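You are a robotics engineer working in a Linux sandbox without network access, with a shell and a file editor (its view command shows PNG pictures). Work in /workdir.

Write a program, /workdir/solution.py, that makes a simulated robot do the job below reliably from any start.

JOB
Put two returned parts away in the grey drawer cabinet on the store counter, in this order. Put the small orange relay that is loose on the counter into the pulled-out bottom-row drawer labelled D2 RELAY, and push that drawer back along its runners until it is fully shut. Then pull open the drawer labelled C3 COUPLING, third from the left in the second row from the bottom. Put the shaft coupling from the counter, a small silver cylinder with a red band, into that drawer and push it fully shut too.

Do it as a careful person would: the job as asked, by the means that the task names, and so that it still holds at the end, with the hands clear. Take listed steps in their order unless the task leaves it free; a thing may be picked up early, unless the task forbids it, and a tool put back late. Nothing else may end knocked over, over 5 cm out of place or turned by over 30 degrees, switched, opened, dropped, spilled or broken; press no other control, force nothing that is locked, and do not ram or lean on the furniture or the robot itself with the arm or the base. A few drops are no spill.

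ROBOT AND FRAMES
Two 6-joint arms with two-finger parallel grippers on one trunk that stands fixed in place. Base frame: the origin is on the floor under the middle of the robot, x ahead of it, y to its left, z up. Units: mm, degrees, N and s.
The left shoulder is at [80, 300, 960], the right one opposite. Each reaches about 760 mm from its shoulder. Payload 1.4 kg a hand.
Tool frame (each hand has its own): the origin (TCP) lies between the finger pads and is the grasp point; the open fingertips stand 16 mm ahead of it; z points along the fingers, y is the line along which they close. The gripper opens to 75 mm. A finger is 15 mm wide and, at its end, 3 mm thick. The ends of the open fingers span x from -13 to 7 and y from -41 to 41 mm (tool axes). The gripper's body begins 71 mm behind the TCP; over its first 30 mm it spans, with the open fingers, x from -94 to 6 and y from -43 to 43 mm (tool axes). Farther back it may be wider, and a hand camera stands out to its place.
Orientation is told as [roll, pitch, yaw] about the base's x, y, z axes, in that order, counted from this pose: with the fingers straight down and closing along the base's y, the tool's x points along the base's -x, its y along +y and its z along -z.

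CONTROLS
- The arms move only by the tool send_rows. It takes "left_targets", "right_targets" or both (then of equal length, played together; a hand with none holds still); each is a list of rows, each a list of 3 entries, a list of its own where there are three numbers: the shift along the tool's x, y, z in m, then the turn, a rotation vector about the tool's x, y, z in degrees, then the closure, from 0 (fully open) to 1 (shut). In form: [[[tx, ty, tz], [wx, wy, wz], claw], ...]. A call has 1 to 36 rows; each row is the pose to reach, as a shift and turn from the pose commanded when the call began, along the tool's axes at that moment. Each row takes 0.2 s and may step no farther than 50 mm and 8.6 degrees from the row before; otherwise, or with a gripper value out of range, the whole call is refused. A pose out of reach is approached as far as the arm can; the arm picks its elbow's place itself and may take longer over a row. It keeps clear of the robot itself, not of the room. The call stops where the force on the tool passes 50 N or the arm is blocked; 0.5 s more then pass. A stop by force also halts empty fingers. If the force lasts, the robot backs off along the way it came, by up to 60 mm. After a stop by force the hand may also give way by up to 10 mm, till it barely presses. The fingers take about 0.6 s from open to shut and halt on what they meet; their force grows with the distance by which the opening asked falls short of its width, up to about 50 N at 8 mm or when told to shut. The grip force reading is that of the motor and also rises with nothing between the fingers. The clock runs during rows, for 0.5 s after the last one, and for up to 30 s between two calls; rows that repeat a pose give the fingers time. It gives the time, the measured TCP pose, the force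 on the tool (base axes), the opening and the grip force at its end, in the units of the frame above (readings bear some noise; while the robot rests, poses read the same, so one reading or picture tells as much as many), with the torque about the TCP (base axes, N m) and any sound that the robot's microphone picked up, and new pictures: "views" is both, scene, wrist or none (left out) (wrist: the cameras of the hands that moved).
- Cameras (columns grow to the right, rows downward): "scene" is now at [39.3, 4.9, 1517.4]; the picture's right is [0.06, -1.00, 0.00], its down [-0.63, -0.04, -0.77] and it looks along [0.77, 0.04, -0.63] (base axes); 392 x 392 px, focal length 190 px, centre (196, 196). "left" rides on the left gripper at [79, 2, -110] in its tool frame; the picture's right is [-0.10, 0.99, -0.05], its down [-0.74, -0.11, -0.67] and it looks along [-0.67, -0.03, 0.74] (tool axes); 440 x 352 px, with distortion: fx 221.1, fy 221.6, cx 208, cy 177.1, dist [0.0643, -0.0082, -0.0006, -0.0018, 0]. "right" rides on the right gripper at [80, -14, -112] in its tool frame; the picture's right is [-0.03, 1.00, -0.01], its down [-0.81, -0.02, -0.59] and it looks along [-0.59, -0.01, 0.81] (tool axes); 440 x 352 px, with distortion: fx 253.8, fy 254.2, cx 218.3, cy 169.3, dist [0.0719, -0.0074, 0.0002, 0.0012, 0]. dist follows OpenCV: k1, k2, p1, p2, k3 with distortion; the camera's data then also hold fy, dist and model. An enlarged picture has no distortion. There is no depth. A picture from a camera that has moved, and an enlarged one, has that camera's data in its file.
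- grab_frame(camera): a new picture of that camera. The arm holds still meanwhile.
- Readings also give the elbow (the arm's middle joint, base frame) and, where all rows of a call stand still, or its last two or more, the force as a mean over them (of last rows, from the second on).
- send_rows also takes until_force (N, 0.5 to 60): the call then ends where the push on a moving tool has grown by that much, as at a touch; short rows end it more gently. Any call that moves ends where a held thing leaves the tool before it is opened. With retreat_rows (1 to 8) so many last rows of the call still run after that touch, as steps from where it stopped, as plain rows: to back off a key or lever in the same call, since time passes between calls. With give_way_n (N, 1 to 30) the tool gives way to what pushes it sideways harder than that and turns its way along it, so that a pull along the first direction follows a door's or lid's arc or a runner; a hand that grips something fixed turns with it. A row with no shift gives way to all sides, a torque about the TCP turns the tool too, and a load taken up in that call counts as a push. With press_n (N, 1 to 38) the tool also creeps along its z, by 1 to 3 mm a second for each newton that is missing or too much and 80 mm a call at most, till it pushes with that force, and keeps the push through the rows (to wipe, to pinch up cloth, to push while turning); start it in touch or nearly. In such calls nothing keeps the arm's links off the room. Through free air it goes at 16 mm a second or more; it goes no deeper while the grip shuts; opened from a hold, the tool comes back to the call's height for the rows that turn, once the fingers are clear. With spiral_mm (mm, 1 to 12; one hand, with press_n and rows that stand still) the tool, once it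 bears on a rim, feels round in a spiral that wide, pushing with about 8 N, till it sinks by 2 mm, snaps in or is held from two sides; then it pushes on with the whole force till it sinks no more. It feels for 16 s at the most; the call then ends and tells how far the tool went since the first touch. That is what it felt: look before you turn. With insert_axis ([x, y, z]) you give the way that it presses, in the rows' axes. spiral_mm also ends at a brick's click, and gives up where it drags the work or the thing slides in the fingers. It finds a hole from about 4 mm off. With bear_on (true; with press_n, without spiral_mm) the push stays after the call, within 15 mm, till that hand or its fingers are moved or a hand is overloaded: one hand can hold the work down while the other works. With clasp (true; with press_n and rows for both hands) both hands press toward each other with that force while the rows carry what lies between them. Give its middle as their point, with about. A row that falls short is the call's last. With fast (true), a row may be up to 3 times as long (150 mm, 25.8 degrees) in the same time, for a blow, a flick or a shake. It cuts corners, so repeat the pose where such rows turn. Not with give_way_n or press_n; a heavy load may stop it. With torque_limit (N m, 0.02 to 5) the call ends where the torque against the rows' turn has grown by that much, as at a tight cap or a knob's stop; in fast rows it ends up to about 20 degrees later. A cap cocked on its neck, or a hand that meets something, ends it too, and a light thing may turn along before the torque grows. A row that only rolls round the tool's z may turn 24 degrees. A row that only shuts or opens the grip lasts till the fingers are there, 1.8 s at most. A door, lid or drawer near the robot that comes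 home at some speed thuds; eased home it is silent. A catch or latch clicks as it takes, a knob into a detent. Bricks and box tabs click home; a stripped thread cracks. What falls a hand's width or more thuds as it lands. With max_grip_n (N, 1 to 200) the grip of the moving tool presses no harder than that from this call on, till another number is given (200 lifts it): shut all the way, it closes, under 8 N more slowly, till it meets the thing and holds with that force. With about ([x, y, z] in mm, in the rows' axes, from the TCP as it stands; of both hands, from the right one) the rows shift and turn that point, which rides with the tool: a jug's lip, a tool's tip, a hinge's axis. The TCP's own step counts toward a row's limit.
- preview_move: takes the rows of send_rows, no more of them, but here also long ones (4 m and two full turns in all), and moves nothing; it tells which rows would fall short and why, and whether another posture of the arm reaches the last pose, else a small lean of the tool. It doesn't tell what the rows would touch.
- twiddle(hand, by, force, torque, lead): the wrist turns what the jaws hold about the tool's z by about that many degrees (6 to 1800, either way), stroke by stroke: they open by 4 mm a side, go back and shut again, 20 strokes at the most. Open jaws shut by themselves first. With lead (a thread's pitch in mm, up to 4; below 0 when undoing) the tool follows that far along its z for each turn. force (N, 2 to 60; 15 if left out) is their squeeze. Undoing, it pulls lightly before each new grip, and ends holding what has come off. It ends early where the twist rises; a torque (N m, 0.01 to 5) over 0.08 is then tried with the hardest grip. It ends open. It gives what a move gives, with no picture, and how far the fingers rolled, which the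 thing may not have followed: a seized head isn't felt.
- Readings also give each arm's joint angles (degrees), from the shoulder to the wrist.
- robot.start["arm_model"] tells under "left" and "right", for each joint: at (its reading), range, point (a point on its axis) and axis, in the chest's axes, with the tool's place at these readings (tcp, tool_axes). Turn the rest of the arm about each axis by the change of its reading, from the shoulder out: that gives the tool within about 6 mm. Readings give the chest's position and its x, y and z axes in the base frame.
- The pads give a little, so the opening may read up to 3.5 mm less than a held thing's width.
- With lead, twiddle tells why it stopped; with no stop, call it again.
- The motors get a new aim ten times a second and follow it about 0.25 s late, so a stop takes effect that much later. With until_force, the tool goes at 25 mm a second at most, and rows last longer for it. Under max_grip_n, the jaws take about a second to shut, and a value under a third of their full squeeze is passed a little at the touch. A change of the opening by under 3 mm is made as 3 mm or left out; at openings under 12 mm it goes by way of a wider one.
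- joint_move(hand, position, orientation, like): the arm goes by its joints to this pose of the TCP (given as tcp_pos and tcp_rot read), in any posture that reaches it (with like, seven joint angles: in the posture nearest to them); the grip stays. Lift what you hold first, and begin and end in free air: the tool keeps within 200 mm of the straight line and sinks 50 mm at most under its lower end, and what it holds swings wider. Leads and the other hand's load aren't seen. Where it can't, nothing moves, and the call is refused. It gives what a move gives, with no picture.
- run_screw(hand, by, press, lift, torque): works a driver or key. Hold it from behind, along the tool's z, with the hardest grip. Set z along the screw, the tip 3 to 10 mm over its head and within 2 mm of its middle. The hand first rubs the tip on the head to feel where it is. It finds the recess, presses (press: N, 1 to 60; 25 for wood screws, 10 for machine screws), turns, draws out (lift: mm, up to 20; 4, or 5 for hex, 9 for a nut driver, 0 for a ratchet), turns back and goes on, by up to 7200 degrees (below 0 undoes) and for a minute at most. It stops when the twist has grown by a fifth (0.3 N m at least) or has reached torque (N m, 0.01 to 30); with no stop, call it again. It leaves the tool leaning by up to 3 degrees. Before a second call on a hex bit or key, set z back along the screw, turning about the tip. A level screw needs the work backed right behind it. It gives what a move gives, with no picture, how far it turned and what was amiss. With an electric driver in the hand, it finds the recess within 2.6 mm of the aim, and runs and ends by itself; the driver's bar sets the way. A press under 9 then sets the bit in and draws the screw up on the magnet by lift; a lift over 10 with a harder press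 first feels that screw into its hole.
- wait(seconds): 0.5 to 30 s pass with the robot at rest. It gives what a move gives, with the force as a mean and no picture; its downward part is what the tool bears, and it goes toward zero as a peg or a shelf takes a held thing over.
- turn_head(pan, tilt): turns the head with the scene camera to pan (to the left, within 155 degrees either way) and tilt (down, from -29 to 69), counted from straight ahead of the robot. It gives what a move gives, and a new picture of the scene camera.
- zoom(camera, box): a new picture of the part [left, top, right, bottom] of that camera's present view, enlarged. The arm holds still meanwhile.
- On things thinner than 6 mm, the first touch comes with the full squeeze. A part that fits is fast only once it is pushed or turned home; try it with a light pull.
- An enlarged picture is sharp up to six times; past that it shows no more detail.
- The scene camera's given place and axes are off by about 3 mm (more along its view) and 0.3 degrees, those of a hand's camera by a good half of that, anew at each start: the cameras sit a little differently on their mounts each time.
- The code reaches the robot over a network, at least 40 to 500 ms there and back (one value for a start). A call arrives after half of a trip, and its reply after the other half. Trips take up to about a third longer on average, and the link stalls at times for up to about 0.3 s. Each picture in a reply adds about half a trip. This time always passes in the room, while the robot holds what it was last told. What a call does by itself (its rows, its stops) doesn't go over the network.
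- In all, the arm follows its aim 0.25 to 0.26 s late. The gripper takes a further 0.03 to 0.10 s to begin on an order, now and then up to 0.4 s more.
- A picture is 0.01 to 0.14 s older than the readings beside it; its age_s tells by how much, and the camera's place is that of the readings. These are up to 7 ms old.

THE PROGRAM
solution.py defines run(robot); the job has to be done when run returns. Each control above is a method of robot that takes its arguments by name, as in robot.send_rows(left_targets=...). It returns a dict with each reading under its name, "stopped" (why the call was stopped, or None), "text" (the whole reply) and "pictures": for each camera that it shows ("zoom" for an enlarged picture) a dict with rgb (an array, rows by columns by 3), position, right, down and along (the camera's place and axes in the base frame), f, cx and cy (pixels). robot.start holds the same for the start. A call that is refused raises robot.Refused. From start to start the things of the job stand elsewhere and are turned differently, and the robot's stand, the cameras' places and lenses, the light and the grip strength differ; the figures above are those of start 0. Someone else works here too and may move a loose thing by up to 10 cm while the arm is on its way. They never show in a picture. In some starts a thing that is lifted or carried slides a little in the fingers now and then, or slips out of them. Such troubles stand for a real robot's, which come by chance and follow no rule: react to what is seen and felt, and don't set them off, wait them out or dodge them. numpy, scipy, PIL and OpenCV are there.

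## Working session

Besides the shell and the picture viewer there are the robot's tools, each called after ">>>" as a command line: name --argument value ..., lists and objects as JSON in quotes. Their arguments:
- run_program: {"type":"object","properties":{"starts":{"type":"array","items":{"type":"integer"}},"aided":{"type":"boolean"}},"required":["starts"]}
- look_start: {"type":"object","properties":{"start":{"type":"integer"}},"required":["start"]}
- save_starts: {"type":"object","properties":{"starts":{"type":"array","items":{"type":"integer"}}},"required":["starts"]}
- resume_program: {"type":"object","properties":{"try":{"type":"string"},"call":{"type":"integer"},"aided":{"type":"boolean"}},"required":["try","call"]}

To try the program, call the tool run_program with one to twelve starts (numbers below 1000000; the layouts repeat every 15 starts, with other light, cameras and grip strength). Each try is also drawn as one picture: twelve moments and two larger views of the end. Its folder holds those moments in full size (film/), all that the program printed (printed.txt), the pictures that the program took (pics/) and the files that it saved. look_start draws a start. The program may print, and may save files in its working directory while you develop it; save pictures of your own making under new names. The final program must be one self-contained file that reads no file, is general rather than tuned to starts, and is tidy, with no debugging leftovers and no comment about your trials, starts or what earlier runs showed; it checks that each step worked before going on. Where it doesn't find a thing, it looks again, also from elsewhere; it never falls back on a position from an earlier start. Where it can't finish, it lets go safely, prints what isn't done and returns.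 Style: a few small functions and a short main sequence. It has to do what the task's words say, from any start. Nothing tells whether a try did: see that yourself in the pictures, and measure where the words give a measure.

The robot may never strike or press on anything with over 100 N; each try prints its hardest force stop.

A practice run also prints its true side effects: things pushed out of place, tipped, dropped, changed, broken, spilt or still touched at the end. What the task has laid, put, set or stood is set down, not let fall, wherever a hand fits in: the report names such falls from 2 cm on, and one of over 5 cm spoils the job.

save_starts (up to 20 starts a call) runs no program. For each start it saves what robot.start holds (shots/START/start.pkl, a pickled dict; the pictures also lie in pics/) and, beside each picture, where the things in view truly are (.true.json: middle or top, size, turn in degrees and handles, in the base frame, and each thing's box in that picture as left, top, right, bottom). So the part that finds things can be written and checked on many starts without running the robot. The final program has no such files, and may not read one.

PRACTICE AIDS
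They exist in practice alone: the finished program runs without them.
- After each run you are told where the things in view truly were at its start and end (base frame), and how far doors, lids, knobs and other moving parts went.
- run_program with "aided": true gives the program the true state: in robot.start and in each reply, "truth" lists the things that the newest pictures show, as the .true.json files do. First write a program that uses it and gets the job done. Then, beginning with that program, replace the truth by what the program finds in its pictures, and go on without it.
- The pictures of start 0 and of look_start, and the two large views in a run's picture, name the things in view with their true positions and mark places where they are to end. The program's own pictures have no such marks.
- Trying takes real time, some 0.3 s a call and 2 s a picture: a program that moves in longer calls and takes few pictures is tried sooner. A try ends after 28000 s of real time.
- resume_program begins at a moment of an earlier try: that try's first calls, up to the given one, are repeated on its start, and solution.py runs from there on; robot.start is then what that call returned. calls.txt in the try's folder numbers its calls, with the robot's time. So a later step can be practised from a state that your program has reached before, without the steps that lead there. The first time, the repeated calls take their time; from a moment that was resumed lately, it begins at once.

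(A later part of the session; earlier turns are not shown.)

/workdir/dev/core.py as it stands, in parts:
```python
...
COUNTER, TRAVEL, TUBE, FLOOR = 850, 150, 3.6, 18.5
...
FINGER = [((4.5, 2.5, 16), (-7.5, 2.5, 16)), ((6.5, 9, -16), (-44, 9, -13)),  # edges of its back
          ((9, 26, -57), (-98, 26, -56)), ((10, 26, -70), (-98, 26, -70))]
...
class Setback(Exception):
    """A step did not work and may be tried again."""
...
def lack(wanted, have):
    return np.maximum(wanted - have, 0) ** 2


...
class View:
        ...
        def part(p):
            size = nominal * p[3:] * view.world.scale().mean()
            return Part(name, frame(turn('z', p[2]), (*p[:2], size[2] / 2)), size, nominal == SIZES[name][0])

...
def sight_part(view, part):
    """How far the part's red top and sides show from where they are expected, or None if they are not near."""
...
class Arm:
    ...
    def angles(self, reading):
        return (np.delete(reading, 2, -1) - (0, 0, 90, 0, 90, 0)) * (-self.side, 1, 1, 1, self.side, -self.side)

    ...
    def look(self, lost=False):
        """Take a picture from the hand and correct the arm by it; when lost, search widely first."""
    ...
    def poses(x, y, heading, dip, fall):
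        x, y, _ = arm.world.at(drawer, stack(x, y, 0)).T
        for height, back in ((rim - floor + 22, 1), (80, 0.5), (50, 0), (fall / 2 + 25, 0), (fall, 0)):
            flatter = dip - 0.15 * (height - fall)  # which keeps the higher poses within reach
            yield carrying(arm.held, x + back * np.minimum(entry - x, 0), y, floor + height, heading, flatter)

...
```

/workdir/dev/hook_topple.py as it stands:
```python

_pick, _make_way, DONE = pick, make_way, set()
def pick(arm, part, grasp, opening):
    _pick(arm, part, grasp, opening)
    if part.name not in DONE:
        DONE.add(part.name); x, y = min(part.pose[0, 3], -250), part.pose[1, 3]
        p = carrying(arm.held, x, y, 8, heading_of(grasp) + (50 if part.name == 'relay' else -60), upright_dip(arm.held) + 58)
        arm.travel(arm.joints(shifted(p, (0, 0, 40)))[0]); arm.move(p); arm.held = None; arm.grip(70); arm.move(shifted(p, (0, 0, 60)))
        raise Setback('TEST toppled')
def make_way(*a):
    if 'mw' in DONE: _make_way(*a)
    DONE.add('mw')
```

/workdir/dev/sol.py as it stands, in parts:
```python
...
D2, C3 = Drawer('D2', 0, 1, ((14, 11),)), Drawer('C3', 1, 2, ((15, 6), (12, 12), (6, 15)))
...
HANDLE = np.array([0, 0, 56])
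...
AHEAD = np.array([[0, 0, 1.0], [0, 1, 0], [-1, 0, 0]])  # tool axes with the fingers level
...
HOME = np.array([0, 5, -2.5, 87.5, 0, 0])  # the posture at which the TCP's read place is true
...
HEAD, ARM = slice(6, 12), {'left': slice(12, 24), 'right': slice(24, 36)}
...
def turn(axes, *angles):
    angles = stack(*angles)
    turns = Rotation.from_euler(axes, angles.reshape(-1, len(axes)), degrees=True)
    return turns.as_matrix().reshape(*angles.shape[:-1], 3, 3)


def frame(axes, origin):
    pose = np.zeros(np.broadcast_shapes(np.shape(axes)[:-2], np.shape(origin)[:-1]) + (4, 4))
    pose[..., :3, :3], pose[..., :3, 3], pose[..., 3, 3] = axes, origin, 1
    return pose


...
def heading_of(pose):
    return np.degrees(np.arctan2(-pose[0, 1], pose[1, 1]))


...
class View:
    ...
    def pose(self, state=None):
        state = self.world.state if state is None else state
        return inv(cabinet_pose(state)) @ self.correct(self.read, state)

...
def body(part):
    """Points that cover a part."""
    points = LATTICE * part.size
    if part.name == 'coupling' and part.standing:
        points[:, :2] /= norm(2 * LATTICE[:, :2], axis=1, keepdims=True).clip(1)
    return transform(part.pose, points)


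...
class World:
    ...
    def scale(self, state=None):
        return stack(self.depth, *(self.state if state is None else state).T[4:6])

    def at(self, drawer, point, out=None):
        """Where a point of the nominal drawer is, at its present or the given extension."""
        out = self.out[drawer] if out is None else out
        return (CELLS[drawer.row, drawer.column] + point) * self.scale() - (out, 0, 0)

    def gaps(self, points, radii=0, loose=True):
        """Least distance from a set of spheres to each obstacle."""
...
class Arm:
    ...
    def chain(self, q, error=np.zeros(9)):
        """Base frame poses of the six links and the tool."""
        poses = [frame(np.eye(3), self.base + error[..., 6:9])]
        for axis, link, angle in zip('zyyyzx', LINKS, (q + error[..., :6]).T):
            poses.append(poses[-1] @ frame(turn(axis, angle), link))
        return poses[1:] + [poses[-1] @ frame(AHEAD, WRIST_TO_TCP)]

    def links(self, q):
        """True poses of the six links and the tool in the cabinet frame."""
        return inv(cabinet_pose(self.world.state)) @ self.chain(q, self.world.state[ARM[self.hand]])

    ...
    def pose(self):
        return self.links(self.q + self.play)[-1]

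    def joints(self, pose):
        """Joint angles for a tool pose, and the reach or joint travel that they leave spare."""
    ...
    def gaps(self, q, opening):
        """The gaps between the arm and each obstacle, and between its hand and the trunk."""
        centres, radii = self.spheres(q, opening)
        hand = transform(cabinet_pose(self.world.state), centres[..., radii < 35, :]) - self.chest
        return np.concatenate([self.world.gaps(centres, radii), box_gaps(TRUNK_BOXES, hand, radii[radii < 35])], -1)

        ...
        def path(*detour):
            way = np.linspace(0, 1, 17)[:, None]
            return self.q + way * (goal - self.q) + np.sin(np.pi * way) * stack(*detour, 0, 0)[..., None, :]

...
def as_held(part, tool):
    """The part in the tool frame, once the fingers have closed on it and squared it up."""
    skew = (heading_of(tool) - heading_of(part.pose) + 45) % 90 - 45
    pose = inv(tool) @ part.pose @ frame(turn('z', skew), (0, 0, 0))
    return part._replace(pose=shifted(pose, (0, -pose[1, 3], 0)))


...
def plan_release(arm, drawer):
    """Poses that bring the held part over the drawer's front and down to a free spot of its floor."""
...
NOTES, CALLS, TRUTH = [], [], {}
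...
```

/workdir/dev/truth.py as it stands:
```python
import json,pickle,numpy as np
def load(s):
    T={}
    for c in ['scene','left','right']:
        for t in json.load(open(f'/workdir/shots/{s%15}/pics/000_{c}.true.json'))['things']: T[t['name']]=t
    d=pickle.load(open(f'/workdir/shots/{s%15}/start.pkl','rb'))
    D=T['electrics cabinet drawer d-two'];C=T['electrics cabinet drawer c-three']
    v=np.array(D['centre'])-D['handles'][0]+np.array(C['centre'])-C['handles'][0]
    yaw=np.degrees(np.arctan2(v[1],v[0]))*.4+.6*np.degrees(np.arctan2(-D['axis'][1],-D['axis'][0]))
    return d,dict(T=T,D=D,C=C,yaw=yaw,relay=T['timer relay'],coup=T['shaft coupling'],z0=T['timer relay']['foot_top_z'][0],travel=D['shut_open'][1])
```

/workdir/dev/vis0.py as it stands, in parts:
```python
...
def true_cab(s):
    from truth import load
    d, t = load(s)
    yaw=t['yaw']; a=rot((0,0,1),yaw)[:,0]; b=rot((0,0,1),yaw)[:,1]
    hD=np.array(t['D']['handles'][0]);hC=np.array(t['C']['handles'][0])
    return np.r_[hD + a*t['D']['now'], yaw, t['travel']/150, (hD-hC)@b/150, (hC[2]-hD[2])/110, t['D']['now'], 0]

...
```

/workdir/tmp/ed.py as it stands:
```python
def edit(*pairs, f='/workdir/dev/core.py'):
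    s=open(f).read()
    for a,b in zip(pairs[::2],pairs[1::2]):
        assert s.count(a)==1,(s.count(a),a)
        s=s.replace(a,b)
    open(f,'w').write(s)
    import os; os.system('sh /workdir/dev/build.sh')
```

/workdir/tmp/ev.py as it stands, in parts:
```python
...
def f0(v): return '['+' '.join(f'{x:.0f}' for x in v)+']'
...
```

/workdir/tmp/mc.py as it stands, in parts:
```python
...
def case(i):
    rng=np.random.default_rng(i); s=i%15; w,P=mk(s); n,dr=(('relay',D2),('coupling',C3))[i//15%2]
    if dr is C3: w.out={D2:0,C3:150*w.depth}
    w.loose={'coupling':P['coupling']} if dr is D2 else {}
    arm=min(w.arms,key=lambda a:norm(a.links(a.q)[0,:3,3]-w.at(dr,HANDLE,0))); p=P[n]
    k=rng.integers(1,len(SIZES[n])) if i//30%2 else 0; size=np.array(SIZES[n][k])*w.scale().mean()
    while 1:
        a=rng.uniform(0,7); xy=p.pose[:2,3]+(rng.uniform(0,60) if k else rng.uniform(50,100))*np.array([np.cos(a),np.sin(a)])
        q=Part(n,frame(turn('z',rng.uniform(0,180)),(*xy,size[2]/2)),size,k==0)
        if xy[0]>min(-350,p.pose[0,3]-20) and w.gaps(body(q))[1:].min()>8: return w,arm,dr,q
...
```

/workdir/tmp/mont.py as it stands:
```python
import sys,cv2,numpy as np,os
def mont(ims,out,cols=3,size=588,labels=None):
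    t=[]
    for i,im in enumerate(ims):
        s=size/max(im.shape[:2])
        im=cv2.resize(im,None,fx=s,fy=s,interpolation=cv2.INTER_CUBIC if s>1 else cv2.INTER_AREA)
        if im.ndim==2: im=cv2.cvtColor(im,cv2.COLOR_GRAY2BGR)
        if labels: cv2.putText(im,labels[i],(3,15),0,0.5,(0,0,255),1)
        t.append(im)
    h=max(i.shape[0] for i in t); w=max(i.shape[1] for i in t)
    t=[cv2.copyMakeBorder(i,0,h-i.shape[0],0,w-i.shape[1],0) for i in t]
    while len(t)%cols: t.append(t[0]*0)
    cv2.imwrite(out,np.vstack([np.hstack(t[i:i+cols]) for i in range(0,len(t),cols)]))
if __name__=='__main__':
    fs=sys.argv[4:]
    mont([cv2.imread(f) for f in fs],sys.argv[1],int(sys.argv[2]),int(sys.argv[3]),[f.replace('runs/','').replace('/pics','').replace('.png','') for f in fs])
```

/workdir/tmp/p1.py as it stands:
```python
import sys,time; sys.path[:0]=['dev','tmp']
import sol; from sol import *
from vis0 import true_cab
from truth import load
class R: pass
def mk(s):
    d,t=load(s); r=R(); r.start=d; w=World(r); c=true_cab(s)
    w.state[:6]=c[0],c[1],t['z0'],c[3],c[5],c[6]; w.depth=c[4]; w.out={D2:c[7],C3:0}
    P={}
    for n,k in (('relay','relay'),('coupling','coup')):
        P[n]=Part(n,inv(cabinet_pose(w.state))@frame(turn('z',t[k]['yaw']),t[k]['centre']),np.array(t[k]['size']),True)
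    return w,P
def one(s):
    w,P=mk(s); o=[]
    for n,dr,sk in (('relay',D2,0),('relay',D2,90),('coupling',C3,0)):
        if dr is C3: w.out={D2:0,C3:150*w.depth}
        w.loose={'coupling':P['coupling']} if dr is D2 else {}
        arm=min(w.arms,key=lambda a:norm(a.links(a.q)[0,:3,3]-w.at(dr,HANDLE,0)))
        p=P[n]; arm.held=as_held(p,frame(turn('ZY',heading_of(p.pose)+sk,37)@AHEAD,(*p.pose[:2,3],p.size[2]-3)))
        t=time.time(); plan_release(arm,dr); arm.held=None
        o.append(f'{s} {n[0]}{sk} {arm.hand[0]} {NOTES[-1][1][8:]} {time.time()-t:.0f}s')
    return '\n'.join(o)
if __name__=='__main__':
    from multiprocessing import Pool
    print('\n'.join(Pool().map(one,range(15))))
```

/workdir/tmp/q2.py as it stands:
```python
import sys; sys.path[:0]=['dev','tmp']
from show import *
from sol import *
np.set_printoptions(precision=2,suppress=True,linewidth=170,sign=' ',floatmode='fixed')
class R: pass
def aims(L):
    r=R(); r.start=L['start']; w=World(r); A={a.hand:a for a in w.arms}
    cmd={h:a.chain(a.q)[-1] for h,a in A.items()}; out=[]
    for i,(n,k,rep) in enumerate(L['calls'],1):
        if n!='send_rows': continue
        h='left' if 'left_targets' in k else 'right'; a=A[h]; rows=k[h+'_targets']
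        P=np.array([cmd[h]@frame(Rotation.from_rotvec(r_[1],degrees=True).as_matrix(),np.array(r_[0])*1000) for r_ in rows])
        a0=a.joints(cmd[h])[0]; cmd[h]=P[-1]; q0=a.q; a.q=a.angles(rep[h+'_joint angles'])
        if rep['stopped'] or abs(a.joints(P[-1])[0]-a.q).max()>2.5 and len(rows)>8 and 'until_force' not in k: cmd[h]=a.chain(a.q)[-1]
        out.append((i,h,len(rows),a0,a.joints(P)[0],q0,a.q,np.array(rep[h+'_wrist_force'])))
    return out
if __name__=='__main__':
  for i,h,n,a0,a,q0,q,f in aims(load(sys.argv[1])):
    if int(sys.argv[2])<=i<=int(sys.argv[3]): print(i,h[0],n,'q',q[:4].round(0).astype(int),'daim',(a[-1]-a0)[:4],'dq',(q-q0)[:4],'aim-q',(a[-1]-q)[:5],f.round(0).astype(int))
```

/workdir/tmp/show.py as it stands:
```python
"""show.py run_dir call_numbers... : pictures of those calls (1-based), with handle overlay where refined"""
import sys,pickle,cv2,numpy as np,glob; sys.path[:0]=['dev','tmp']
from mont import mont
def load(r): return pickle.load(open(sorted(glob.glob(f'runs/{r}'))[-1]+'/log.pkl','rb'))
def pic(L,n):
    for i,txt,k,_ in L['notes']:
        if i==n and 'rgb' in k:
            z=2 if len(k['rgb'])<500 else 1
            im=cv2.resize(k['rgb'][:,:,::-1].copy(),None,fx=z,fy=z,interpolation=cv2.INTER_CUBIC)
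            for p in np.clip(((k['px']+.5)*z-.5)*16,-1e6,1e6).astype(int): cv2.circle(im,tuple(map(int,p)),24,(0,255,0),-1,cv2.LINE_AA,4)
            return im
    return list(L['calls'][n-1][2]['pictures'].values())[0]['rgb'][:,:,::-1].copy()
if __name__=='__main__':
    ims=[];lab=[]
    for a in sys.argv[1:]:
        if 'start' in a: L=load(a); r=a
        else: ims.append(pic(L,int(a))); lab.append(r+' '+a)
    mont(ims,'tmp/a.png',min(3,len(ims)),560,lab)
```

```bash
cd /workdir && grep -n "travel\|release\|SETBACK\|slide\|grasp\|part" runs/018_start131/notes.txt | cut -c1-210 | sed -n 1,45p
```

```text
3:2 travel left [30.0 -30.0 15.0 55.0 0.0 0.0] [-0.0 -0.1 -0.0 -0.0 0.0 0.0] [126.0 125.4 124.8 124.1 120.9 115.0 110.6 108.5 109.2]
4:3 travel right [-30.0 -30.0 15.0 55.0 0.0 0.0] [-0.0 -0.1 -0.0 -0.1 0.0 0.0] [120.5 118.7 117.1 115.5 114.0 112.6 111.4 110.2 109.2]
8:20 travel left [-8.1 5.7 -19.1 58.7 -6.7 6.8] [-0.1 0.1 0.1 -0.0 0.0 0.0] [83.6 85.8 87.7 89.3 90.5 91.3 91.7 91.8 91.5]
15:22 travel left [3.4 24.0 -29.3 59.2 -23.8 23.1] [-0.0 0.1 0.1 -0.0 0.0 0.0] [85.9 85.6 85.3 84.8 84.2 83.6 82.8 82.0 81.1]
18:24 travel left [30.0 -30.0 15.0 55.0 0.0 0.0] [0.1 -0.0 0.1 -0.1 0.0 0.0] [80.2 82.7 84.4 85.3 85.3 84.6 83.0 80.6 77.4]
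20:30 part 2.25 relay [-271.1 -41.1 19.5] 8.24 [28.6 23.1 38.9] True
21:30 part 2.23 coupling [-185.5 -158.5 18.5] 20.00 [31.7 34.9 36.9] True
22:31 travel left [-40.0 11.0 8.7 38.2 38.1 -42.2] [-0.0 -0.0 -0.1 0.0 0.0 0.0] [77.3 79.8 81.9 83.5 84.6 85.2 85.4 85.1 84.3]
27:34 grasp [-0.1 0.1 1.8] [-271.1 -41.1 31.9] [0.778 0.1 -0.6] [-34.0 20.5 14.0 20.0 34.3 -36.3]
33:41 travel left [-16.9 56.2 -64.6 88.0 -8.6 -82.8] [-3.7 -9.4 -2.1 1.186 0.0 0.0] [64.0 86.3 85.6 84.4 82.5 79.4 74.8 68.6 30.9]
36:57 SETBACK TEST toppled
37:57 travel left [30.0 -30.0 15.0 55.0 0.0 0.0] [-0.1 -0.1 1.181 -3.8 0.0 0.0] [34.0 54.0 77.8 83.1 86.5 88.0 87.3 84.7 80.2]
39:63 part 3.52 relay [-252.3 -50.3 14.3] 57.12 [39.8 22.3 28.6] False
40:63 part 2.19 coupling [-185.0 -158.2 18.4] 110.00 [31.7 34.8 36.9] True
41:64 travel left [-23.9 2.5 25.1 13.4 -3.0 -0.1] [-0.2 -0.1 0.1 -0.0 0.0 0.0] [80.2 82.2 83.8 85.2 86.4 87.2 87.8 88.0 79.4]
46:67 grasp [0.0 0.0 0.0] [-252.3 -50.3 21.6] [0.7 -0.4 -0.6] [-24.0 17.6 24.3 -0.982 -2.9 0.1]
52:72 release [126.6 3.8 -20.1 29.1 29.9] [10465.8 511.1 817.4] [66.5 42.5 16.8 14.9 12.8] [3.8 4.1 4.5 6.6 7.1] [18, 20, 22, 6, 23]
53:72 travel left [-10.6 33.6 -15.7 1.6 -4.6 0.2] [-3.1 -11.2 -5.1 -1.7 0.0 0.0] [63.0 86.4 86.4 86.3 86.0 85.1 83.4 73.4 37.4]
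64:82 travel left [30.0 -30.0 15.0 55.0 0.0 0.0] [-0.0 0.1 0.0 -0.0 0.0 0.0] [36.7 65.4 83.4 85.4 86.3 86.1 84.7 82.2 78.7]
65:87 part 119.46 relay [-182.4 -158.2 5.8] 80.67 [29.6 8.0 11.6] False
66:87 part 2.01 coupling [-184.8 -157.9 18.4] 110.00 [31.6 34.7 36.9] True
67:96 part 115.23 relay [-182.7 -158.7 5.9] 83.12 [30.1 8.2 11.7] False
68:96 part 2.60 coupling [-184.8 -158.3 18.4] 110.00 [31.6 35.3 36.9] True
70:97 slide D2 0 [5.9 0.0 -0.1 3.2] [-16.4 34.7 31.0 -55.5 21.1 -92.9] 50.19 [-10.6 55.3 -10.0 -35.2 15.3 -92.2] 51.55
71:98 travel left [-21.1 24.6 47.4 -61.5 25.8 -93.5] [0.805 -6.8 0.883 -1.5 0.0 0.0] [78.4 80.5 82.4 84.2 85.6 86.4 71.4 42.0 23.5]
85:112 travel left [30.0 -30.0 15.0 55.0 0.0 0.0] [0.0 -1.6 -1.084 -0.4 0.0 0.0] [20.6 56.4 48.6 78.4 86.4 86.7 85.5 82.9 79.1]
87:114 travel right [23.9 24.2 -45.3 66.2 4.5 -4.5] [-0.0 0.0 0.1 -0.0 0.0 0.0] [76.5 79.7 82.1 83.6 84.4 84.3 83.4 81.7 79.2]
94:116 travel right [14.5 37.4 -53.8 59.9 18.9 -19.1] [0.0 -0.1 0.0 -0.0 0.0 0.0] [71.8 71.1 70.4 69.6 68.7 67.9 66.9 65.9 64.9]
97:118 travel right [-30.0 -30.0 15.0 55.0 0.0 0.0] [-0.1 -0.2 -0.1 0.0 0.0 0.0] [66.8 71.8 75.6 78.2 79.5 79.5 78.2 75.6 71.8]
99:120 slide C3 150.44 [-0.0 0.3 0.2 2.5] [26.0 61.1 -46.1 -20.6 -20.1 90.5] 16.14 [32.8 27.3 13.4 -46.2 -26.9 90.5] 55.04
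100:121 travel right [28.7 42.2 -11.3 -36.4 -22.7 90.5] [-0.1 -0.0 -0.1 0.1 0.0 -0.0] [71.8 75.8 78.4 79.6 79.3 77.5 74.2 62.4 63.8]
115:139 travel right [-30.0 -19.5 4.5 55.0 0.0 0.0] [1.4 -4.9 2.6 -0.1 0.0 0.0] [45.9 42.4 69.4 69.4 69.0 68.3 67.5 66.7 65.8]
117:145 part 119.50 relay [-183.2 -158.9 5.8] 80.66 [29.7 8.0 11.6] False
118:145 part 2.03 coupling [-185.5 -158.6 18.5] 160.00 [31.7 34.8 37.0] True
119:146 travel right [31.0 19.2 0.791 11.7 -0.1 0.726] [-0.1 0.0 0.1 -0.1 0.0 -0.0] [65.7 67.3 68.4 69.2 69.5 69.3 68.7 67.7 55.0]
124:149 grasp [-0.6 0.836 -1.8] [-185.5 -158.6 30.0] [0.726 0.3 -0.6] [31.1 32.7 -2.1 1.032 0.0 0.702]
130:156 travel right [28.6 58.6 -63.9 88.0 4.2 58.0] [10.6 -20.6 -2.3 7.4 0.0 0.0] [57.1 67.8 68.3 68.2 67.2 64.8 60.1 52.4 9.3]
142:158 SETBACK right hand out of reach, approached as far as the arm can
143:158 release [133.1 -45.0 24.1 3.1 44.4] [40689.4 90406.8 18284.1] [42.0 24.8 3.6 3.7 3.8] [1.6 4.3 13.1 15.1 17.5] [18, 21, 19, 1, 22]
144:158 travel right [22.0 36.0 -27.6 -22.3 8.7 2.2] [16.0 -26.7 -4.2 8.3 0.0 0.0] [3.3 54.5 61.5 65.4 67.1 67.2 66.0 63.3 31.5]
155:159 SETBACK right hand out of reach, approached as far as the arm can
156:159 release [133.1 -45.0 24.1 3.1 44.4] [40689.4 90406.8 18284.1] [42.0 24.8 3.6 3.7 3.8] [1.6 4.3 13.1 15.1 17.5] [18, 21, 19, 1, 22]
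157:159 travel right [22.0 36.0 -27.6 -22.3 8.7 2.2] [-3.5 -25.4 17.4 -6.1 0.0 0.0] [49.6 57.7 63.3 66.4 67.6 67.5 66.2 56.7 31.5]
175:176 SETBACK stopped in row 22 (right hand): the arm was blocked; the commanded pose is now the measured one
176:176 release [133.1 -45.0 24.1 3.1 44.4] [40689.4 90406.8 18284.1] [42.0 24.8 3.6 3.7 3.8] [1.6 4.3 13.1 15.1 17.5] [18, 21, 19, 1, 22]
```

```bash
cd /workdir && export OMP_NUM_THREADS=1 && cat > tmp/far.py <<'E'
import sys; sys.path[:0]=['dev','tmp']
from p1 import *
from ev import f0
def setup(s,n,hand,e3,e4=0,back=0):
    w,P=mk(s); dr=D2 if n=='relay' else C3
    if dr is C3: w.out={D2:0,C3:150*w.depth}
    w.loose={'coupling':P['coupling']} if dr is D2 else {}
    arm=w.arms[hand=='r']; e=np.zeros(12); e[3]=e3; e[4]=e4; e[6:9]=(arm.chain(HOME)[-1]-arm.chain(HOME,e)[-1])[:3,3]; e[6]-=back; w.state[ARM[arm.hand]]=e
    p=P[n]; arm.held=as_held(p,frame(turn('ZY',heading_of(p.pose),37)@AHEAD,(*p.pose[:2,3],p.size[2]-7)))
    return w,arm,dr,e
def one(a):
    w,arm,dr,e=setup(*a)
    ps=np.array(plan_release(arm,dr)); qq,sp=arm.joints(ps); gap=arm.gaps(qq,np.ptp(body(arm.held)[:,1])+6).min(); x=NOTES[-1][1].split('[')
    return f'{a} sh{f0(e[6:9])} d{norm(arm.links(arm.q)[0,:3,3]-w.at(dr,HANDLE,0)):.0f} {f0(map(float,x[1].split("]")[0].split()))} c{min(map(float,x[2].split("]")[0].split())):.0f} gap{gap:.0f} spare{sp.min():.0f}'
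if __name__=='__main__':
    from multiprocessing import Pool
    A=[(s,n,h,e) for s,n,h in ((11,'coupling','l'),(11,'coupling','r'),(7,'coupling','r'),(4,'relay','r'),(4,'coupling','r'),(3,'coupling','r'),(3,'relay','r')) for e in (-7,-4,0,4,7)]
    print('\n'.join(Pool(2).map(one,A,1)))
E
time python3 tmp/far.py; python3 - <<'E'
import sys; sys.path[:0]=['dev','tmp']
from p1 import *
from ev import f0
for s in range(15):
    w,P=mk(s); print(s,f0(w.state[:4]),w.scale().round(2),[f0([norm(a.links(a.q)[0,:3,3]-w.at(dr,HANDLE,0)) for a in w.arms]) for dr in (D2,C3)])
E
```

```text
(11, 'coupling', 'l', -7) sh[-30 0 4] d776 [134 43 -32 3 18] c77629 gap-3 spare3
(11, 'coupling', 'l', -4) sh[-17 0 2] d765 [137 43 -29 4 39] c2671 gap4 spare4
(11, 'coupling', 'l', 0) sh[0 0 0] d749 [140 40 -30 6 39] c1004 gap4 spare8
(11, 'coupling', 'l', 4) sh[17 0 -4] d735 [137 18 -37 8 36] c878 gap4 spare7
(11, 'coupling', 'l', 7) sh[29 0 -7] d724 [138 18 -36 11 34] c743 gap4 spare7
(11, 'coupling', 'r', -7) sh[-30 0 4] d795 [90 -12 18 12 5] c2956566 gap-11 spare-7
(11, 'coupling', 'r', -4) sh[-17 0 2] d783 [90 -12 16 12 6] c702334 gap-8 spare2
(11, 'coupling', 'r', 0) sh[0 0 0] d769 [56 -44 13 25 12] c68888 gap-2 spare3
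(11, 'coupling', 'r', 4) sh[17 0 -4] d754 [136 -44 27 3 42] c3683 gap4 spare4
(11, 'coupling', 'r', 7) sh[29 0 -7] d744 [140 -41 27 5 39] c1255 gap4 spare5
(7, 'coupling', 'r', -7) sh[-30 0 4] d741 [140 -32 31 8 37] c888 gap4 spare8
(7, 'coupling', 'r', -4) sh[-17 0 2] d729 [137 -19 34 11 34] c730 gap4 spare8
(7, 'coupling', 'r', 0) sh[0 0 0] d714 [135 -11 36 15 30] c531 gap4 spare7
(7, 'coupling', 'r', 4) sh[17 0 -4] d699 [132 -0 41 18 26] c382 gap4 spare8
(7, 'coupling', 'r', 7) sh[29 0 -7] d688 [132 -3 38 22 24] c287 gap4 spare9
(4, 'relay', 'r', -7) sh[-30 0 4] d781 [96 0 -0 12 27] c567 gap4 spare10
(4, 'relay', 'r', -4) sh[-17 0 2] d769 [96 2 -0 12 27] c586 gap4 spare20
(4, 'relay', 'r', 0) sh[0 0 0] d753 [137 -20 15 16 25] c363 gap4 spare7
(4, 'relay', 'r', 4) sh[17 0 -4] d737 [135 -12 38 18 24] c378 gap4 spare6
(4, 'relay', 'r', 7) sh[29 0 -7] d726 [134 -11 40 21 21] c235 gap4 spare8
(4, 'coupling', 'r', -7) sh[-30 0 4] d751 [136 -44 1 5 44] c1756 gap4 spare4
(4, 'coupling', 'r', -4) sh[-17 0 2] d738 [136 -44 2 9 37] c924 gap4 spare7
(4, 'coupling', 'r', 0) sh[0 0 0] d722 [140 -27 10 12 30] c561 gap4 spare7
(4, 'coupling', 'r', 4) sh[17 0 -4] d706 [138 -16 16 16 25] c365 gap4 spare9
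(4, 'coupling', 'r', 7) sh[29 0 -7] d695 [140 -26 12 19 26] c377 gap4 spare8
(3, 'coupling', 'r', -7) sh[-30 0 4] d783 [60 -7 0 25 28] c8290 gap2 spare17
(3, 'coupling', 'r', -4) sh[-17 0 2] d770 [135 -40 4 7 39] c1168 gap4 spare5
(3, 'coupling', 'r', 0) sh[0 0 0] d753 [136 -16 14 12 32] c660 gap4 spare7
(3, 'coupling', 'r', 4) sh[17 0 -4] d737 [135 -12 16 17 27] c421 gap4 spare8
(3, 'coupling', 'r', 7) sh[29 0 -7] d724 [134 -10 18 21 24] c324 gap4 spare9
(3, 'relay', 'r', -7) sh[-30 0 4] d811 [95 -2 0 12 31] c962 gap4 spare4
(3, 'relay', 'r', -4) sh[-17 0 2] d799 [95 1 0 12 31] c780 gap4 spare16
(3, 'relay', 'r', 0) sh[0 0 0] d782 [138 -35 8 11 34] c776 gap4 spare6
(3, 'relay', 'r', 4) sh[17 0 -4] d765 [135 -11 17 18 25] c365 gap4 spare7
(3, 'relay', 'r', 7) sh[29 0 -7] d753 [134 -10 17 22 23] c263 gap4 spare11
0 [707 -7 898 2] [1.0 1.1 1.0] ['[716 710]', '[813 673]']
1 [683 -25 808 -2] [0.9 0.9 1.0] ['[709 688]', '[772 632]']
2 [665 -33 802 -4] [0.9 0.9 1.0] ['[699 669]', '[759 610]']
3 [818 -151 785 -2] [1.0 0.9 1.0] ['[890 782]', '[953 753]']
4 [762 -28 876 2] [1.0 1.1 1.1] ['[775 753]', '[868 722]']
5 [670 -512 903 -43] [1.1 1.1 1.0] ['[1015 645]', '[1063 608]']
6 [220 -839 926 -85] [1.1 1.0 1.1] ['[1151 563]', '[1163 574]']
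7 [721 111 870 -1] [1.0 1.0 1.1] ['[688 778]', '[746 714]']
8 [655 -43 812 -4] [0.9 0.9 1.0] ['[693 655]', '[758 598]']
9 [616 -78 802 -4] [0.9 0.9 0.9] ['[681 608]', '[753 552]']
10 [565 394 777 38] [0.9 1.0 1.0] ['[529 867]', '[599 831]']
11 [730 171 895 7] [1.0 1.0 1.1] ['[682 819]', '[749 769]']
12 [644 -38 793 -6] [1.0 1.0 0.9] ['[684 650]', '[748 580]']
13 [690 -23 813 -5] [1.0 0.9 0.9] ['[714 694]', '[772 634]']
14 [621 -26 799 -1] [0.9 0.9 1.0] ['[658 633]', '[725 575]']
real	1m37.156s
user	2m58.264s
sys	0m9.547s
```

```bash
cd /workdir && export OMP_NUM_THREADS=1 && grep -n "^1[0-9][0-9] out\|gripped" runs/018_start131/notes.txt; python3 - <<'E'
import sys,glob; sys.path[:0]=['tmp','dev']
import show
from p1 import *
np.set_printoptions(precision=2,suppress=True,linewidth=200)
print(true_cab(11))
for d in sorted(glob.glob('runs/*/log.pkl')):
    s=int(d.split('start')[1][:-8])
    if s%15!=11 or int(d[5:8])<14: continue
    L=show.load(d[5:-8]); st=[k['state'] for _,_,k,_ in L['notes'] if 'state' in k][-1]
    print(d,st[:6],st[12:21],st[24:33],sep='\n  ')
    print([t[:150] for _,t,_,_ in L['notes'] if t.startswith('release')])
E
```

```text
30:39 gripped 22.30
49:70 gripped 39.20
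86:114 out D2 0.09 0.70
98:120 out C3 0.05 0.72
116:141 out C3 149.19 0.70
127:154 gripped 33.10
[729.54 171.47 955.     6.94   0.99   0.99   1.07 144.6    0.  ]
runs/014_start11/log.pkl
  [735.35 169.44 884.98   6.67   1.     1.08]
  [0. 0. 0. 0. 0. 0. 0. 0. 0.]
  [ 0.  0. -0. -0.  0. -0. -0. -0.  0.]
[]
runs/015_start11/log.pkl
  [728.24 167.53 892.9    6.68   0.98   1.07]
  [ -0.56   0.19   0.17  -3.96   2.32   0.87 -20.74  -4.89   1.33]
  [ 0. -0. -0.  0.  0. -0.  0. -0. -0.]
['release [118.2 -0.4 -0.5 30.8 15.1] [611.9 120.1 209.0] [52.9 34.3 14.2 11.3 7.9] [5.2 5.7 5.8 5.8 15.1] [18, 17, 22, 23, 19]', 'release [135.4 43.9 -27.6 3.1 32.9] [58039.9 174055.3 1965.5] [41.5 24.7 3.9 4.2 4.3] [3.6 4.2 9.3 14.0 16.2] [18, 20, 1, 23, 25]']
runs/017_start116/log.pkl
  [731.04 170.88 892.99   6.83   0.98   1.07]
  [ -0.27   0.42  -0.02  -4.02   2.13   0.49 -20.1   -4.06   2.57]
  [-0. -0.  0. -0. -0. -0. -0.  0.  0.]
['release [131.0 5.1 -40.7 24.0 18.3] [637.8 183.9 248.7] [68.1 42.9 15.9 13.5 10.8] [4.2 4.5 6.8 9.2 10.3] [20, 6, 18, 23, 22]', 'release [134.4 42.6 -29.4 3.1 28.4] [58964.8 191041.7 7089.8] [40.6 24.0 3.5 3.8 3.9] [2.4 3.3 9.8 10.9 12.5] [20, 18, 23, 1, 25]']
runs/018_start131/log.pkl
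  [733.99 171.09 893.85   6.68   0.99   1.08]
  [ -0.54   0.72  -0.76  -3.86   2.37   0.34 -18.31  -2.58   3.84]
  [ -0.12  -0.69  -0.91   6.97   0.14  -0.84  20.87  -1.45 -14.01]
['release [126.6 3.8 -20.1 29.1 29.9] [10465.8 511.1 817.4] [66.5 42.5 16.8 14.9 12.8] [3.8 4.1 4.5 6.6 7.1] [18, 20, 22, 6, 23]', 'release [133.1 -45.0 24.1 3.1 44.4] [40689.4 90406.8 18284.1] [42.0 24.8 3.6 3.7 3.8] [1.6 4.3 13.1 15.1 17.5] [18, 21, 19, 1, 22]', 'release [133.1 -45.0 24.1 3.1 44.4] [40689.4 90406.8 18284.1] [42.0 24.8 3.6 3.7 3.8] [1.6 4.3 13.1 15.1 17.5] [18, 21, 19, 1, 22]', 'release [133.1 -45.0 24.1 3.1 44.4] [40689.4 90406.8 18284.1] [42.0 24.8 3.6 3.7 3.8] [1.6 4.3 13.1 15.1 17.5] [18, 21, 19, 1, 22]', 'release [133.1 -45.0 24.1 3.1 44.4] [40689.4 90406.8 18284.1] [42.0 24.8 3.6 3.7 3.8] [1.6 4.3 13.1 15.1 17.5] [18, 21, 19, 1, 22]', 'release [133.1 -45.0 24.1 3.1 44.4] [40689.4 90406.8 18284.1] [42.0 24.8 3.6 3.7 3.8] [1.6 4.3 13.1 15.1 17.5] [18, 21, 19, 1, 22]']
```

```bash
cd /workdir && export OMP_NUM_THREADS=1 && grep -n "self.low\|self.high" dev/core.py && python3 - <<'E'
import sys; sys.path[:0]=['tmp']
from ed import edit
edit('''        self.low, self.high = np.sort(self.angles(np.transpose(start['arm_model'][hand]['range'])), 0)
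''','''        self.range = np.sort(self.angles(np.transpose(start['arm_model'][hand]['range'])), 0)
''',
'''    def joints(self, pose):
''','''    @property
    def limits(self):
        """The lowest and highest readings at which the true angles are within range too."""
        error = self.world.state[ARM[self.hand]][:6]
        return self.range - np.sort([error, 0 * error], 0)

    def leeway(self, q):
        return np.minimum(q - self.limits[0], self.limits[1] - q)

    def joints(self, pose):
''',
'''        spare = np.minimum(upper + fore - span - 2, 2 * np.minimum(q - self.low, self.high - q).min(-1))
        return q.clip(self.low, self.high), spare
''','''        return q.clip(*self.limits), np.minimum(upper + fore - span - 2, 2 * self.leeway(q).min(-1))
''',
"(path + lead)[1:].clip(self.low, self.high)","(path + lead)[1:].clip(*self.limits)",
"lack(3, np.minimum(q - self.low, self.high - q))","lack(3, self.leeway(q))",
".clip(-0.5, 0.5)).clip(self.low, self.high))",".clip(-0.5, 0.5)).clip(*self.limits))",
"zip(FINGER, FINGER[1:], (5, 6, 2))","zip(FINGER, FINGER[1:], (9, 11, 4))",
"np.linspace(edges[:, 0], edges[:, 1], 4)","np.linspace(edges[:, 0], edges[:, 1], 3)",
'''    """Poses that bring the held part over the drawer's front and down to a free spot of its floor."""''',
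'''    """Poses that bring the held part over the drawer's front and down to a free spot, and the room left below it."""''',
"    return list(poses(*best))[::2]\n","    return list(poses(*best))[::2], max(best[-1] - 13, 0)\n",
'''    handle = world.at(drawer, HANDLE, 0)
    arm = min(world.arms, key=lambda a: norm(a.links(a.q)[0, :3, 3] - handle))
''','''    handle = world.at(drawer, HANDLE, TRAVEL)
    arm = min(world.arms, key=lambda a: norm(a.links(a.q)[0, :3, 3] - handle - (0, 125 * a.side, 0)))
''',
'"""The arm nearer to the drawer, corrected','"""The arm nearer to its side of the drawer, corrected',
'''    off = sight_part(arm.look()[0], part)
    if off is None:
        raise Setback(f'the {part.name} is no longer''','''    view = arm.look()[0]
    off = sight_part(view, part) if part.standing or part.name == 'relay' else 0  # end-on, the band does not show
    if off is None:
        raise Setback(f'the {part.name} is no longer''',
"def release(arm, *poses):","def release(arm, poses, slack=0):",
"max(-off[2], 0))) for pose","max(-off[2] - slack, 0))) for pose",
"    release(arm, pose(*spot, 60), pose(*spot, 0))","    release(arm, [pose(*spot, 60), pose(*spot, 0)])",
)
E
sed -i "s/min(w.arms,key=lambda a:norm(a.links(a.q)\[0,:3,3\]-w.at(dr,HANDLE,0)))/min(w.arms,key=lambda a:norm(a.links(a.q)[0,:3,3]-w.at(dr,HANDLE,150)-(0,125*a.side,0)))/; s/p.size\[2\]-3/p.size[2]-7/" tmp/p1.py tmp/mc.py
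sed -i "s/np.array(plan_release(arm,dr))/np.array(plan_release(arm,dr)[0])/" tmp/mc.py tmp/far.py
time python3 tmp/p1.py | cut -c1-175
```

```text
449:        self.low, self.high = np.sort(self.angles(np.transpose(start['arm_model'][hand]['range'])), 0)
485:        spare = np.minimum(upper + fore - span - 2, 2 * np.minimum(q - self.low, self.high - q).min(-1))
486:        return q.clip(self.low, self.high), spare
534:        path = np.vstack([self.aim, (path + lead)[1:].clip(self.low, self.high)])
551:            limits = lack(3, np.minimum(q - self.low, self.high - q)).sum(1) + lack(-60, q[:, 2])
572:            self.send((self.aim + (path[-1:] - self.q - self.play).clip(-0.5, 0.5)).clip(self.low, self.high))
unused local slack in release
0 r0 r [133.2 -12.8 38.3 26.0 17.2] [892.2 312.4 136.0] [69.8 43.9 15.9 13.3 10.3] [4.0 6.1 7.2 8.3 17.2] [21, 6, 22, 18, 19] 7s
0 r90 r [131.3 -10.3 38.5 26.4 17.9] [1008.0 379.5 140.7] [68.0 42.7 15.5 12.9 9.9] [4.1 5.7 6.5 8.8 13.6] [21, 6, 18, 22, 23] 7s
0 c0 r [124.3 -2.4 44.5 18.4 22.3] [1975.3 293.3 330.7] [43.7 27.0 8.0 7.8 7.5] [4.0 4.5 7.4 7.4 8.8] [21, 18, 25, 11, 23] 7s
1 r0 r [125.2 -0.2 0.1 34.9 17.9] [652.8 111.4 219.6] [73.8 52.0 28.4 24.2 19.6] [5.9 5.9 7.0 8.4 10.7] [23, 22, 17, 6, 18] 7s
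1 r90 r [131.4 -8.4 15.8 30.6 16.8] [559.8 153.5 158.1] [111.2 85.5 57.9 53.3 48.1] [4.0 5.3 5.7 6.3 6.8] [21, 18, 6, 17, 23] 7s
1 c0 r [127.3 -0.874 1.9 33.1 17.6] [335.4 145.7 271.3] [96.1 78.2 57.8 55.9 53.6] [4.3 4.8 6.9 6.9 7.5] [17, 24, 25, 23, 22] 7s
2 r0 r [129.2 0.2 0.0 32.2 16.5] [363.8 100.0 199.5] [97.2 75.1 51.2 46.9 42.1] [5.8 6.5 6.5 8.6 9.5] [17, 23, 22, 6, 18] 7s
2 r90 r [128.9 -0.1 0.6 31.1 14.8] [409.1 124.0 186.3] [102.3 80.2 56.4 51.8 46.8] [4.5 4.5 6.0 8.1 10.5] [22, 23, 17, 18, 6] 7s
2 c0 r [130.0 -0.0 -0.0 32.0 17.5] [345.3 128.6 264.3] [118.7 100.9 80.4 78.6 76.4] [5.0 6.2 6.2 7.0 7.0] [17, 22, 23, 24, 25] 7s
3 r0 r [137.6 -33.7 8.1 11.1 33.8] [28142.4 1266.1 783.8] [73.4 42.3 9.6 7.8 6.0] [4.1 4.3 5.1 8.5 12.2] [21, 0, 18, 17, 19] 6s
3 r90 r [134.3 -23.6 9.6 11.8 33.1] [11290.8 1515.4 763.8] [71.1 41.5 10.3 8.4 6.4] [3.9 4.0 4.0 4.2 15.5] [18, 0, 21, 17, 19] 7s
3 c0 r [135.8 -14.3 13.8 12.0 30.8] [28756.7 3898.9 634.6] [65.2 38.2 9.2 8.0 6.6] [3.9 4.1 4.2 12.0 13.7] [18, 21, 17, 19, 22] 7s
4 r0 r [137.5 -16.5 15.4 15.7 25.1] [28349.0 530.7 380.1] [67.0 40.2 11.4 9.5 7.3] [4.1 4.2 4.7 9.6 11.5] [21, 17, 18, 1, 22] 7s
4 r90 r [136.8 -14.9 16.1 15.8 26.2] [27604.0 646.4 427.6] [66.4 39.6 11.0 9.1 7.0] [3.9 4.0 4.4 12.1 13.6] [18, 21, 17, 1, 0] 6s
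4 c0 r [140.0 -25.4 10.8 12.5 29.3] [27434.3 3690.2 561.7] [55.3 33.1 7.7 7.4 6.9] [4.0 4.0 4.7 7.5 13.0] [21, 18, 17, 1, 19] 7s
5 r0 r [119.6 -2.0 0.1 40.5 16.3] [158.5 76.6 126.3] [54.0 38.3 20.1 18.0 15.2] [6.6 7.4 7.9 8.2 9.6] [22, 23, 6, 17, 18] 6s
5 r90 r [119.4 0.0 0.1 40.6 15.9] [210.4 87.5 128.3] [53.0 37.2 19.1 16.9 14.1] [6.0 6.0 8.0 8.0 9.7] [23, 22, 6, 17, 18] 6s
5 c0 r [142.4 -22.5 32.3 32.9 19.7] [248.0 153.0 149.2] [53.0 33.5 9.8 10.4 10.8] [4.1 6.4 8.0 9.1 12.4] [21, 11, 18, 1, 22] 7s
6 r0 r [125.7 -4.2 38.0 28.8 19.3] [229.2 174.7 218.3] [106.1 110.4 113.5 114.7 114.1] [3.9 5.5 6.1 6.2 6.8] [21, 6, 18, 23, 22] 6s
6 r90 r [127.4 -5.8 38.0 31.5 20.1] [229.0 176.7 241.6] [107.3 112.0 103.3 102.9 102.3] [4.1 4.7 5.6 7.4 8.1] [21, 6, 23, 22, 18] 6s
6 c0 r [130.0 4.2 -39.7 28.9 23.2] [664.0 244.9 341.0] [45.8 36.4 22.0 23.6 25.2] [4.1 5.1 7.0 7.6 8.4] [20, 11, 24, 25, 22] 7s
7 r0 l [121.0 -0.0 -0.0 33.5 18.4] [686.7 132.1 311.6] [62.8 41.8 19.5 16.4 12.9] [5.5 5.6 5.6 8.3 8.9] [22, 23, 17, 6, 18] 6s
7 r90 l [120.5 -0.1 -0.4 33.1 17.1] [744.7 153.3 201.0] [65.5 44.5 22.3 19.0 15.3] [4.1 4.1 5.7 8.0 9.4] [22, 23, 17, 18, 6] 7s
7 c0 r [134.6 -7.8 38.8 14.5 30.7] [31296.6 557.1 568.9] [50.1 30.8 8.3 7.9 7.5] [4.0 5.2 12.1 13.4 13.6] [21, 18, 11, 24, 19] 7s
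8 r0 r [125.4 -0.1 0.0 35.1 17.8] [311.5 107.3 186.1] [98.9 78.2 56.0 52.1 47.8] [6.1 6.1 7.0 8.5 10.9] [23, 22, 17, 6, 18] 7s
8 r90 r [131.1 -3.6 18.4 31.2 18.2] [314.7 157.9 166.0] [134.4 111.7 85.2 80.9 76.2] [4.6 4.8 5.8 7.2 7.2] [18, 6, 23, 17, 21] 7s
8 c0 r [126.7 -0.4 1.4 34.2 17.5] [294.2 121.9 289.3] [114.0 98.5 80.1 78.7 77.0] [5.3 6.2 6.4 6.7 7.4] [17, 23, 24, 22, 25] 7s
9 r0 r [125.1 -0.3 0.1 29.8 14.2] [200.0 102.4 449.1] [104.1 109.7 115.6 115.9 111.1] [4.9 5.0 7.0 7.0 8.3] [18, 6, 23, 22, 17] 7s
9 r90 r [125.9 0.1 0.0 29.1 12.3] [211.4 134.4 176.7] [103.3 108.9 114.9 117.0 112.8] [4.7 4.8 4.8 5.3 6.9] [23, 22, 18, 6, 17] 6s
9 c0 r [128.8 0.1 0.0 31.8 15.4] [225.4 100.1 158.3] [125.4 135.1 141.9 140.4 138.5] [5.2 6.4 6.5 7.2 7.2] [17, 25, 24, 23, 22] 7s
10 r0 l [124.5 3.6 -0.1 31.6 17.8] [308.2 130.8 219.4] [91.1 100.9 110.2 112.6 115.0] [5.2 6.0 6.6 7.4 7.5] [23, 22, 18, 17, 6] 7s
10 r90 l [124.7 -0.1 -0.3 31.8 18.4] [381.7 142.8 197.2] [92.6 102.5 110.2 112.6 115.0] [5.5 5.5 6.7 6.9 7.3] [22, 23, 6, 18, 17] 7s
10 c0 l [127.3 -0.3 -0.0 33.6 21.1] [477.7 178.3 270.6] [70.4 61.3 49.3 48.2 46.9] [5.3 6.2 6.2 7.6 7.6] [17, 22, 23, 24, 25] 7s
11 r0 l [121.2 0.764 -0.6 34.5 18.1] [703.4 124.4 270.9] [53.0 34.2 13.7 11.1 8.1] [5.3 5.7 6.0 10.2 11.0] [17, 22, 23, 18, 6] 6s
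11 r90 l [128.2 7.1 -18.4 29.6 18.0] [1040.1 141.1 173.4] [83.3 60.7 36.1 33.4 30.3] [5.0 5.8 6.6 7.1 7.4] [18, 20, 23, 6, 17] 6s
11 c0 l [140.3 40.5 -29.5 5.8 38.6] [40564.8 104338.2 1004.3] [48.6 30.2 7.7 7.7 7.8] [4.0 4.0 8.8 18.9 19.5] [20, 18, 1, 19, 23] 7s
12 r0 r [117.5 2.2 -0.1 32.7 17.1] [174.9 98.5 225.0] [97.0 88.0 67.8 63.6 58.9] [6.1 6.6 7.4 8.0 8.5] [23, 22, 17, 6, 18] 6s
12 r90 r [117.4 -0.0 0.1 32.6 16.8] [173.2 108.1 176.8] [97.8 90.3 70.0 65.7 61.0] [5.7 5.7 7.4 8.1 8.2] [23, 22, 17, 18, 6] 6s
12 c0 r [123.4 0.1 0.0 37.6 17.5] [191.6 118.1 166.7] [129.1 116.8 98.1 96.3 94.0] [6.4 6.5 6.6 6.7 6.9] [27, 26, 11, 17, 23] 7s
13 r0 r [117.3 -1.270 0.0 32.7 18.1] [274.0 125.5 292.6] [61.7 43.2 22.5 18.5 14.1] [5.8 5.8 6.1 8.4 8.9] [22, 23, 17, 6, 18] 6s
13 r90 r [117.2 0.1 0.801 32.8 16.6] [353.7 152.9 208.5] [63.0 44.4 23.5 19.3 14.6] [4.0 4.1 5.8 7.7 8.2] [23, 22, 17, 18, 6] 6s
13 c0 r [123.8 0.1 0.2 38.0 20.3] [252.4 194.6 266.4] [77.0 59.7 39.7 37.9 35.6] [5.3 6.0 6.0 6.1 6.5] [17, 27, 11, 26, 23] 7s
14 r0 r [125.4 0.1 0.0 29.4 16.2] [294.8 130.6 269.0] [101.2 107.6 92.5 88.3 83.7] [5.7 5.7 5.9 5.9 6.6] [23, 22, 18, 17, 6] 6s
14 r90 r [125.6 0.1 0.2 29.6 14.8] [334.6 154.6 238.9] [101.6 108.0 92.7 88.3 83.4] [4.1 4.2 5.6 6.1 6.6] [23, 22, 17, 18, 6] 7s
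14 c0 r [128.4 0.2 0.2 33.0 19.1] [338.8 181.4 303.6] [133.0 130.0 110.8 109.4 107.6] [4.0 5.3 5.4 6.2 6.4] [17, 23, 22, 25, 24] 7s
real	2m40.364s
user	4m38.783s
sys	0m20.835s
```

```bash
cd /workdir && grep -n "slack" dev/core.py; cat dev/lint.py; cat dev/hook_topple.py >> solution.py
```

```text
792:def release(arm, poses, slack=0):
798:        poses = [shifted(pose, (*-off[:2].clip(-4, 4), max(-off[2] - slack, 0))) for pose in poses]
import symtable,builtins,sys,ast,re
f=sys.argv[1]; src=open(f).read(); top=symtable.symtable(src,f,'exec')
defined={s.get_name() for s in top.get_symbols() if s.is_assigned() or s.is_imported() or s.is_namespace()}; used=set()
def walk(t):
    free=set()
    for c in t.get_children(): free|=walk(c)
    for s in t.get_symbols():
        n=s.get_name()
        if s.is_global() and s.is_referenced():
            used.add(n)
            if n not in defined and not hasattr(builtins,n): print('UNDEFINED',n,'in',t.get_name())
        if t.get_type()=='function' and s.is_local() and not s.is_referenced() and n not in free and n[0] not in '_.' and n not in 'along loose lefts y view part links'.split(): print('unused local',n,'in',t.get_name())
        if s.is_free(): free.add(n)
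    return free
walk(top)
for n in defined-used-{'run','row'}: print('unused global',n)
for c in ast.walk(ast.parse(src)):
    if isinstance(c,ast.ClassDef):
        for m in c.body:
            if isinstance(m,ast.FunctionDef) and m.name[0]!='_' and not re.search(r'\.'+m.name+r'\b',src): print('unused method',m.name)
if len(sys.argv)>2:
    for i,l in enumerate(src.split('\n'),1):
        if len(l)>120: print('long',i,len(l))
```

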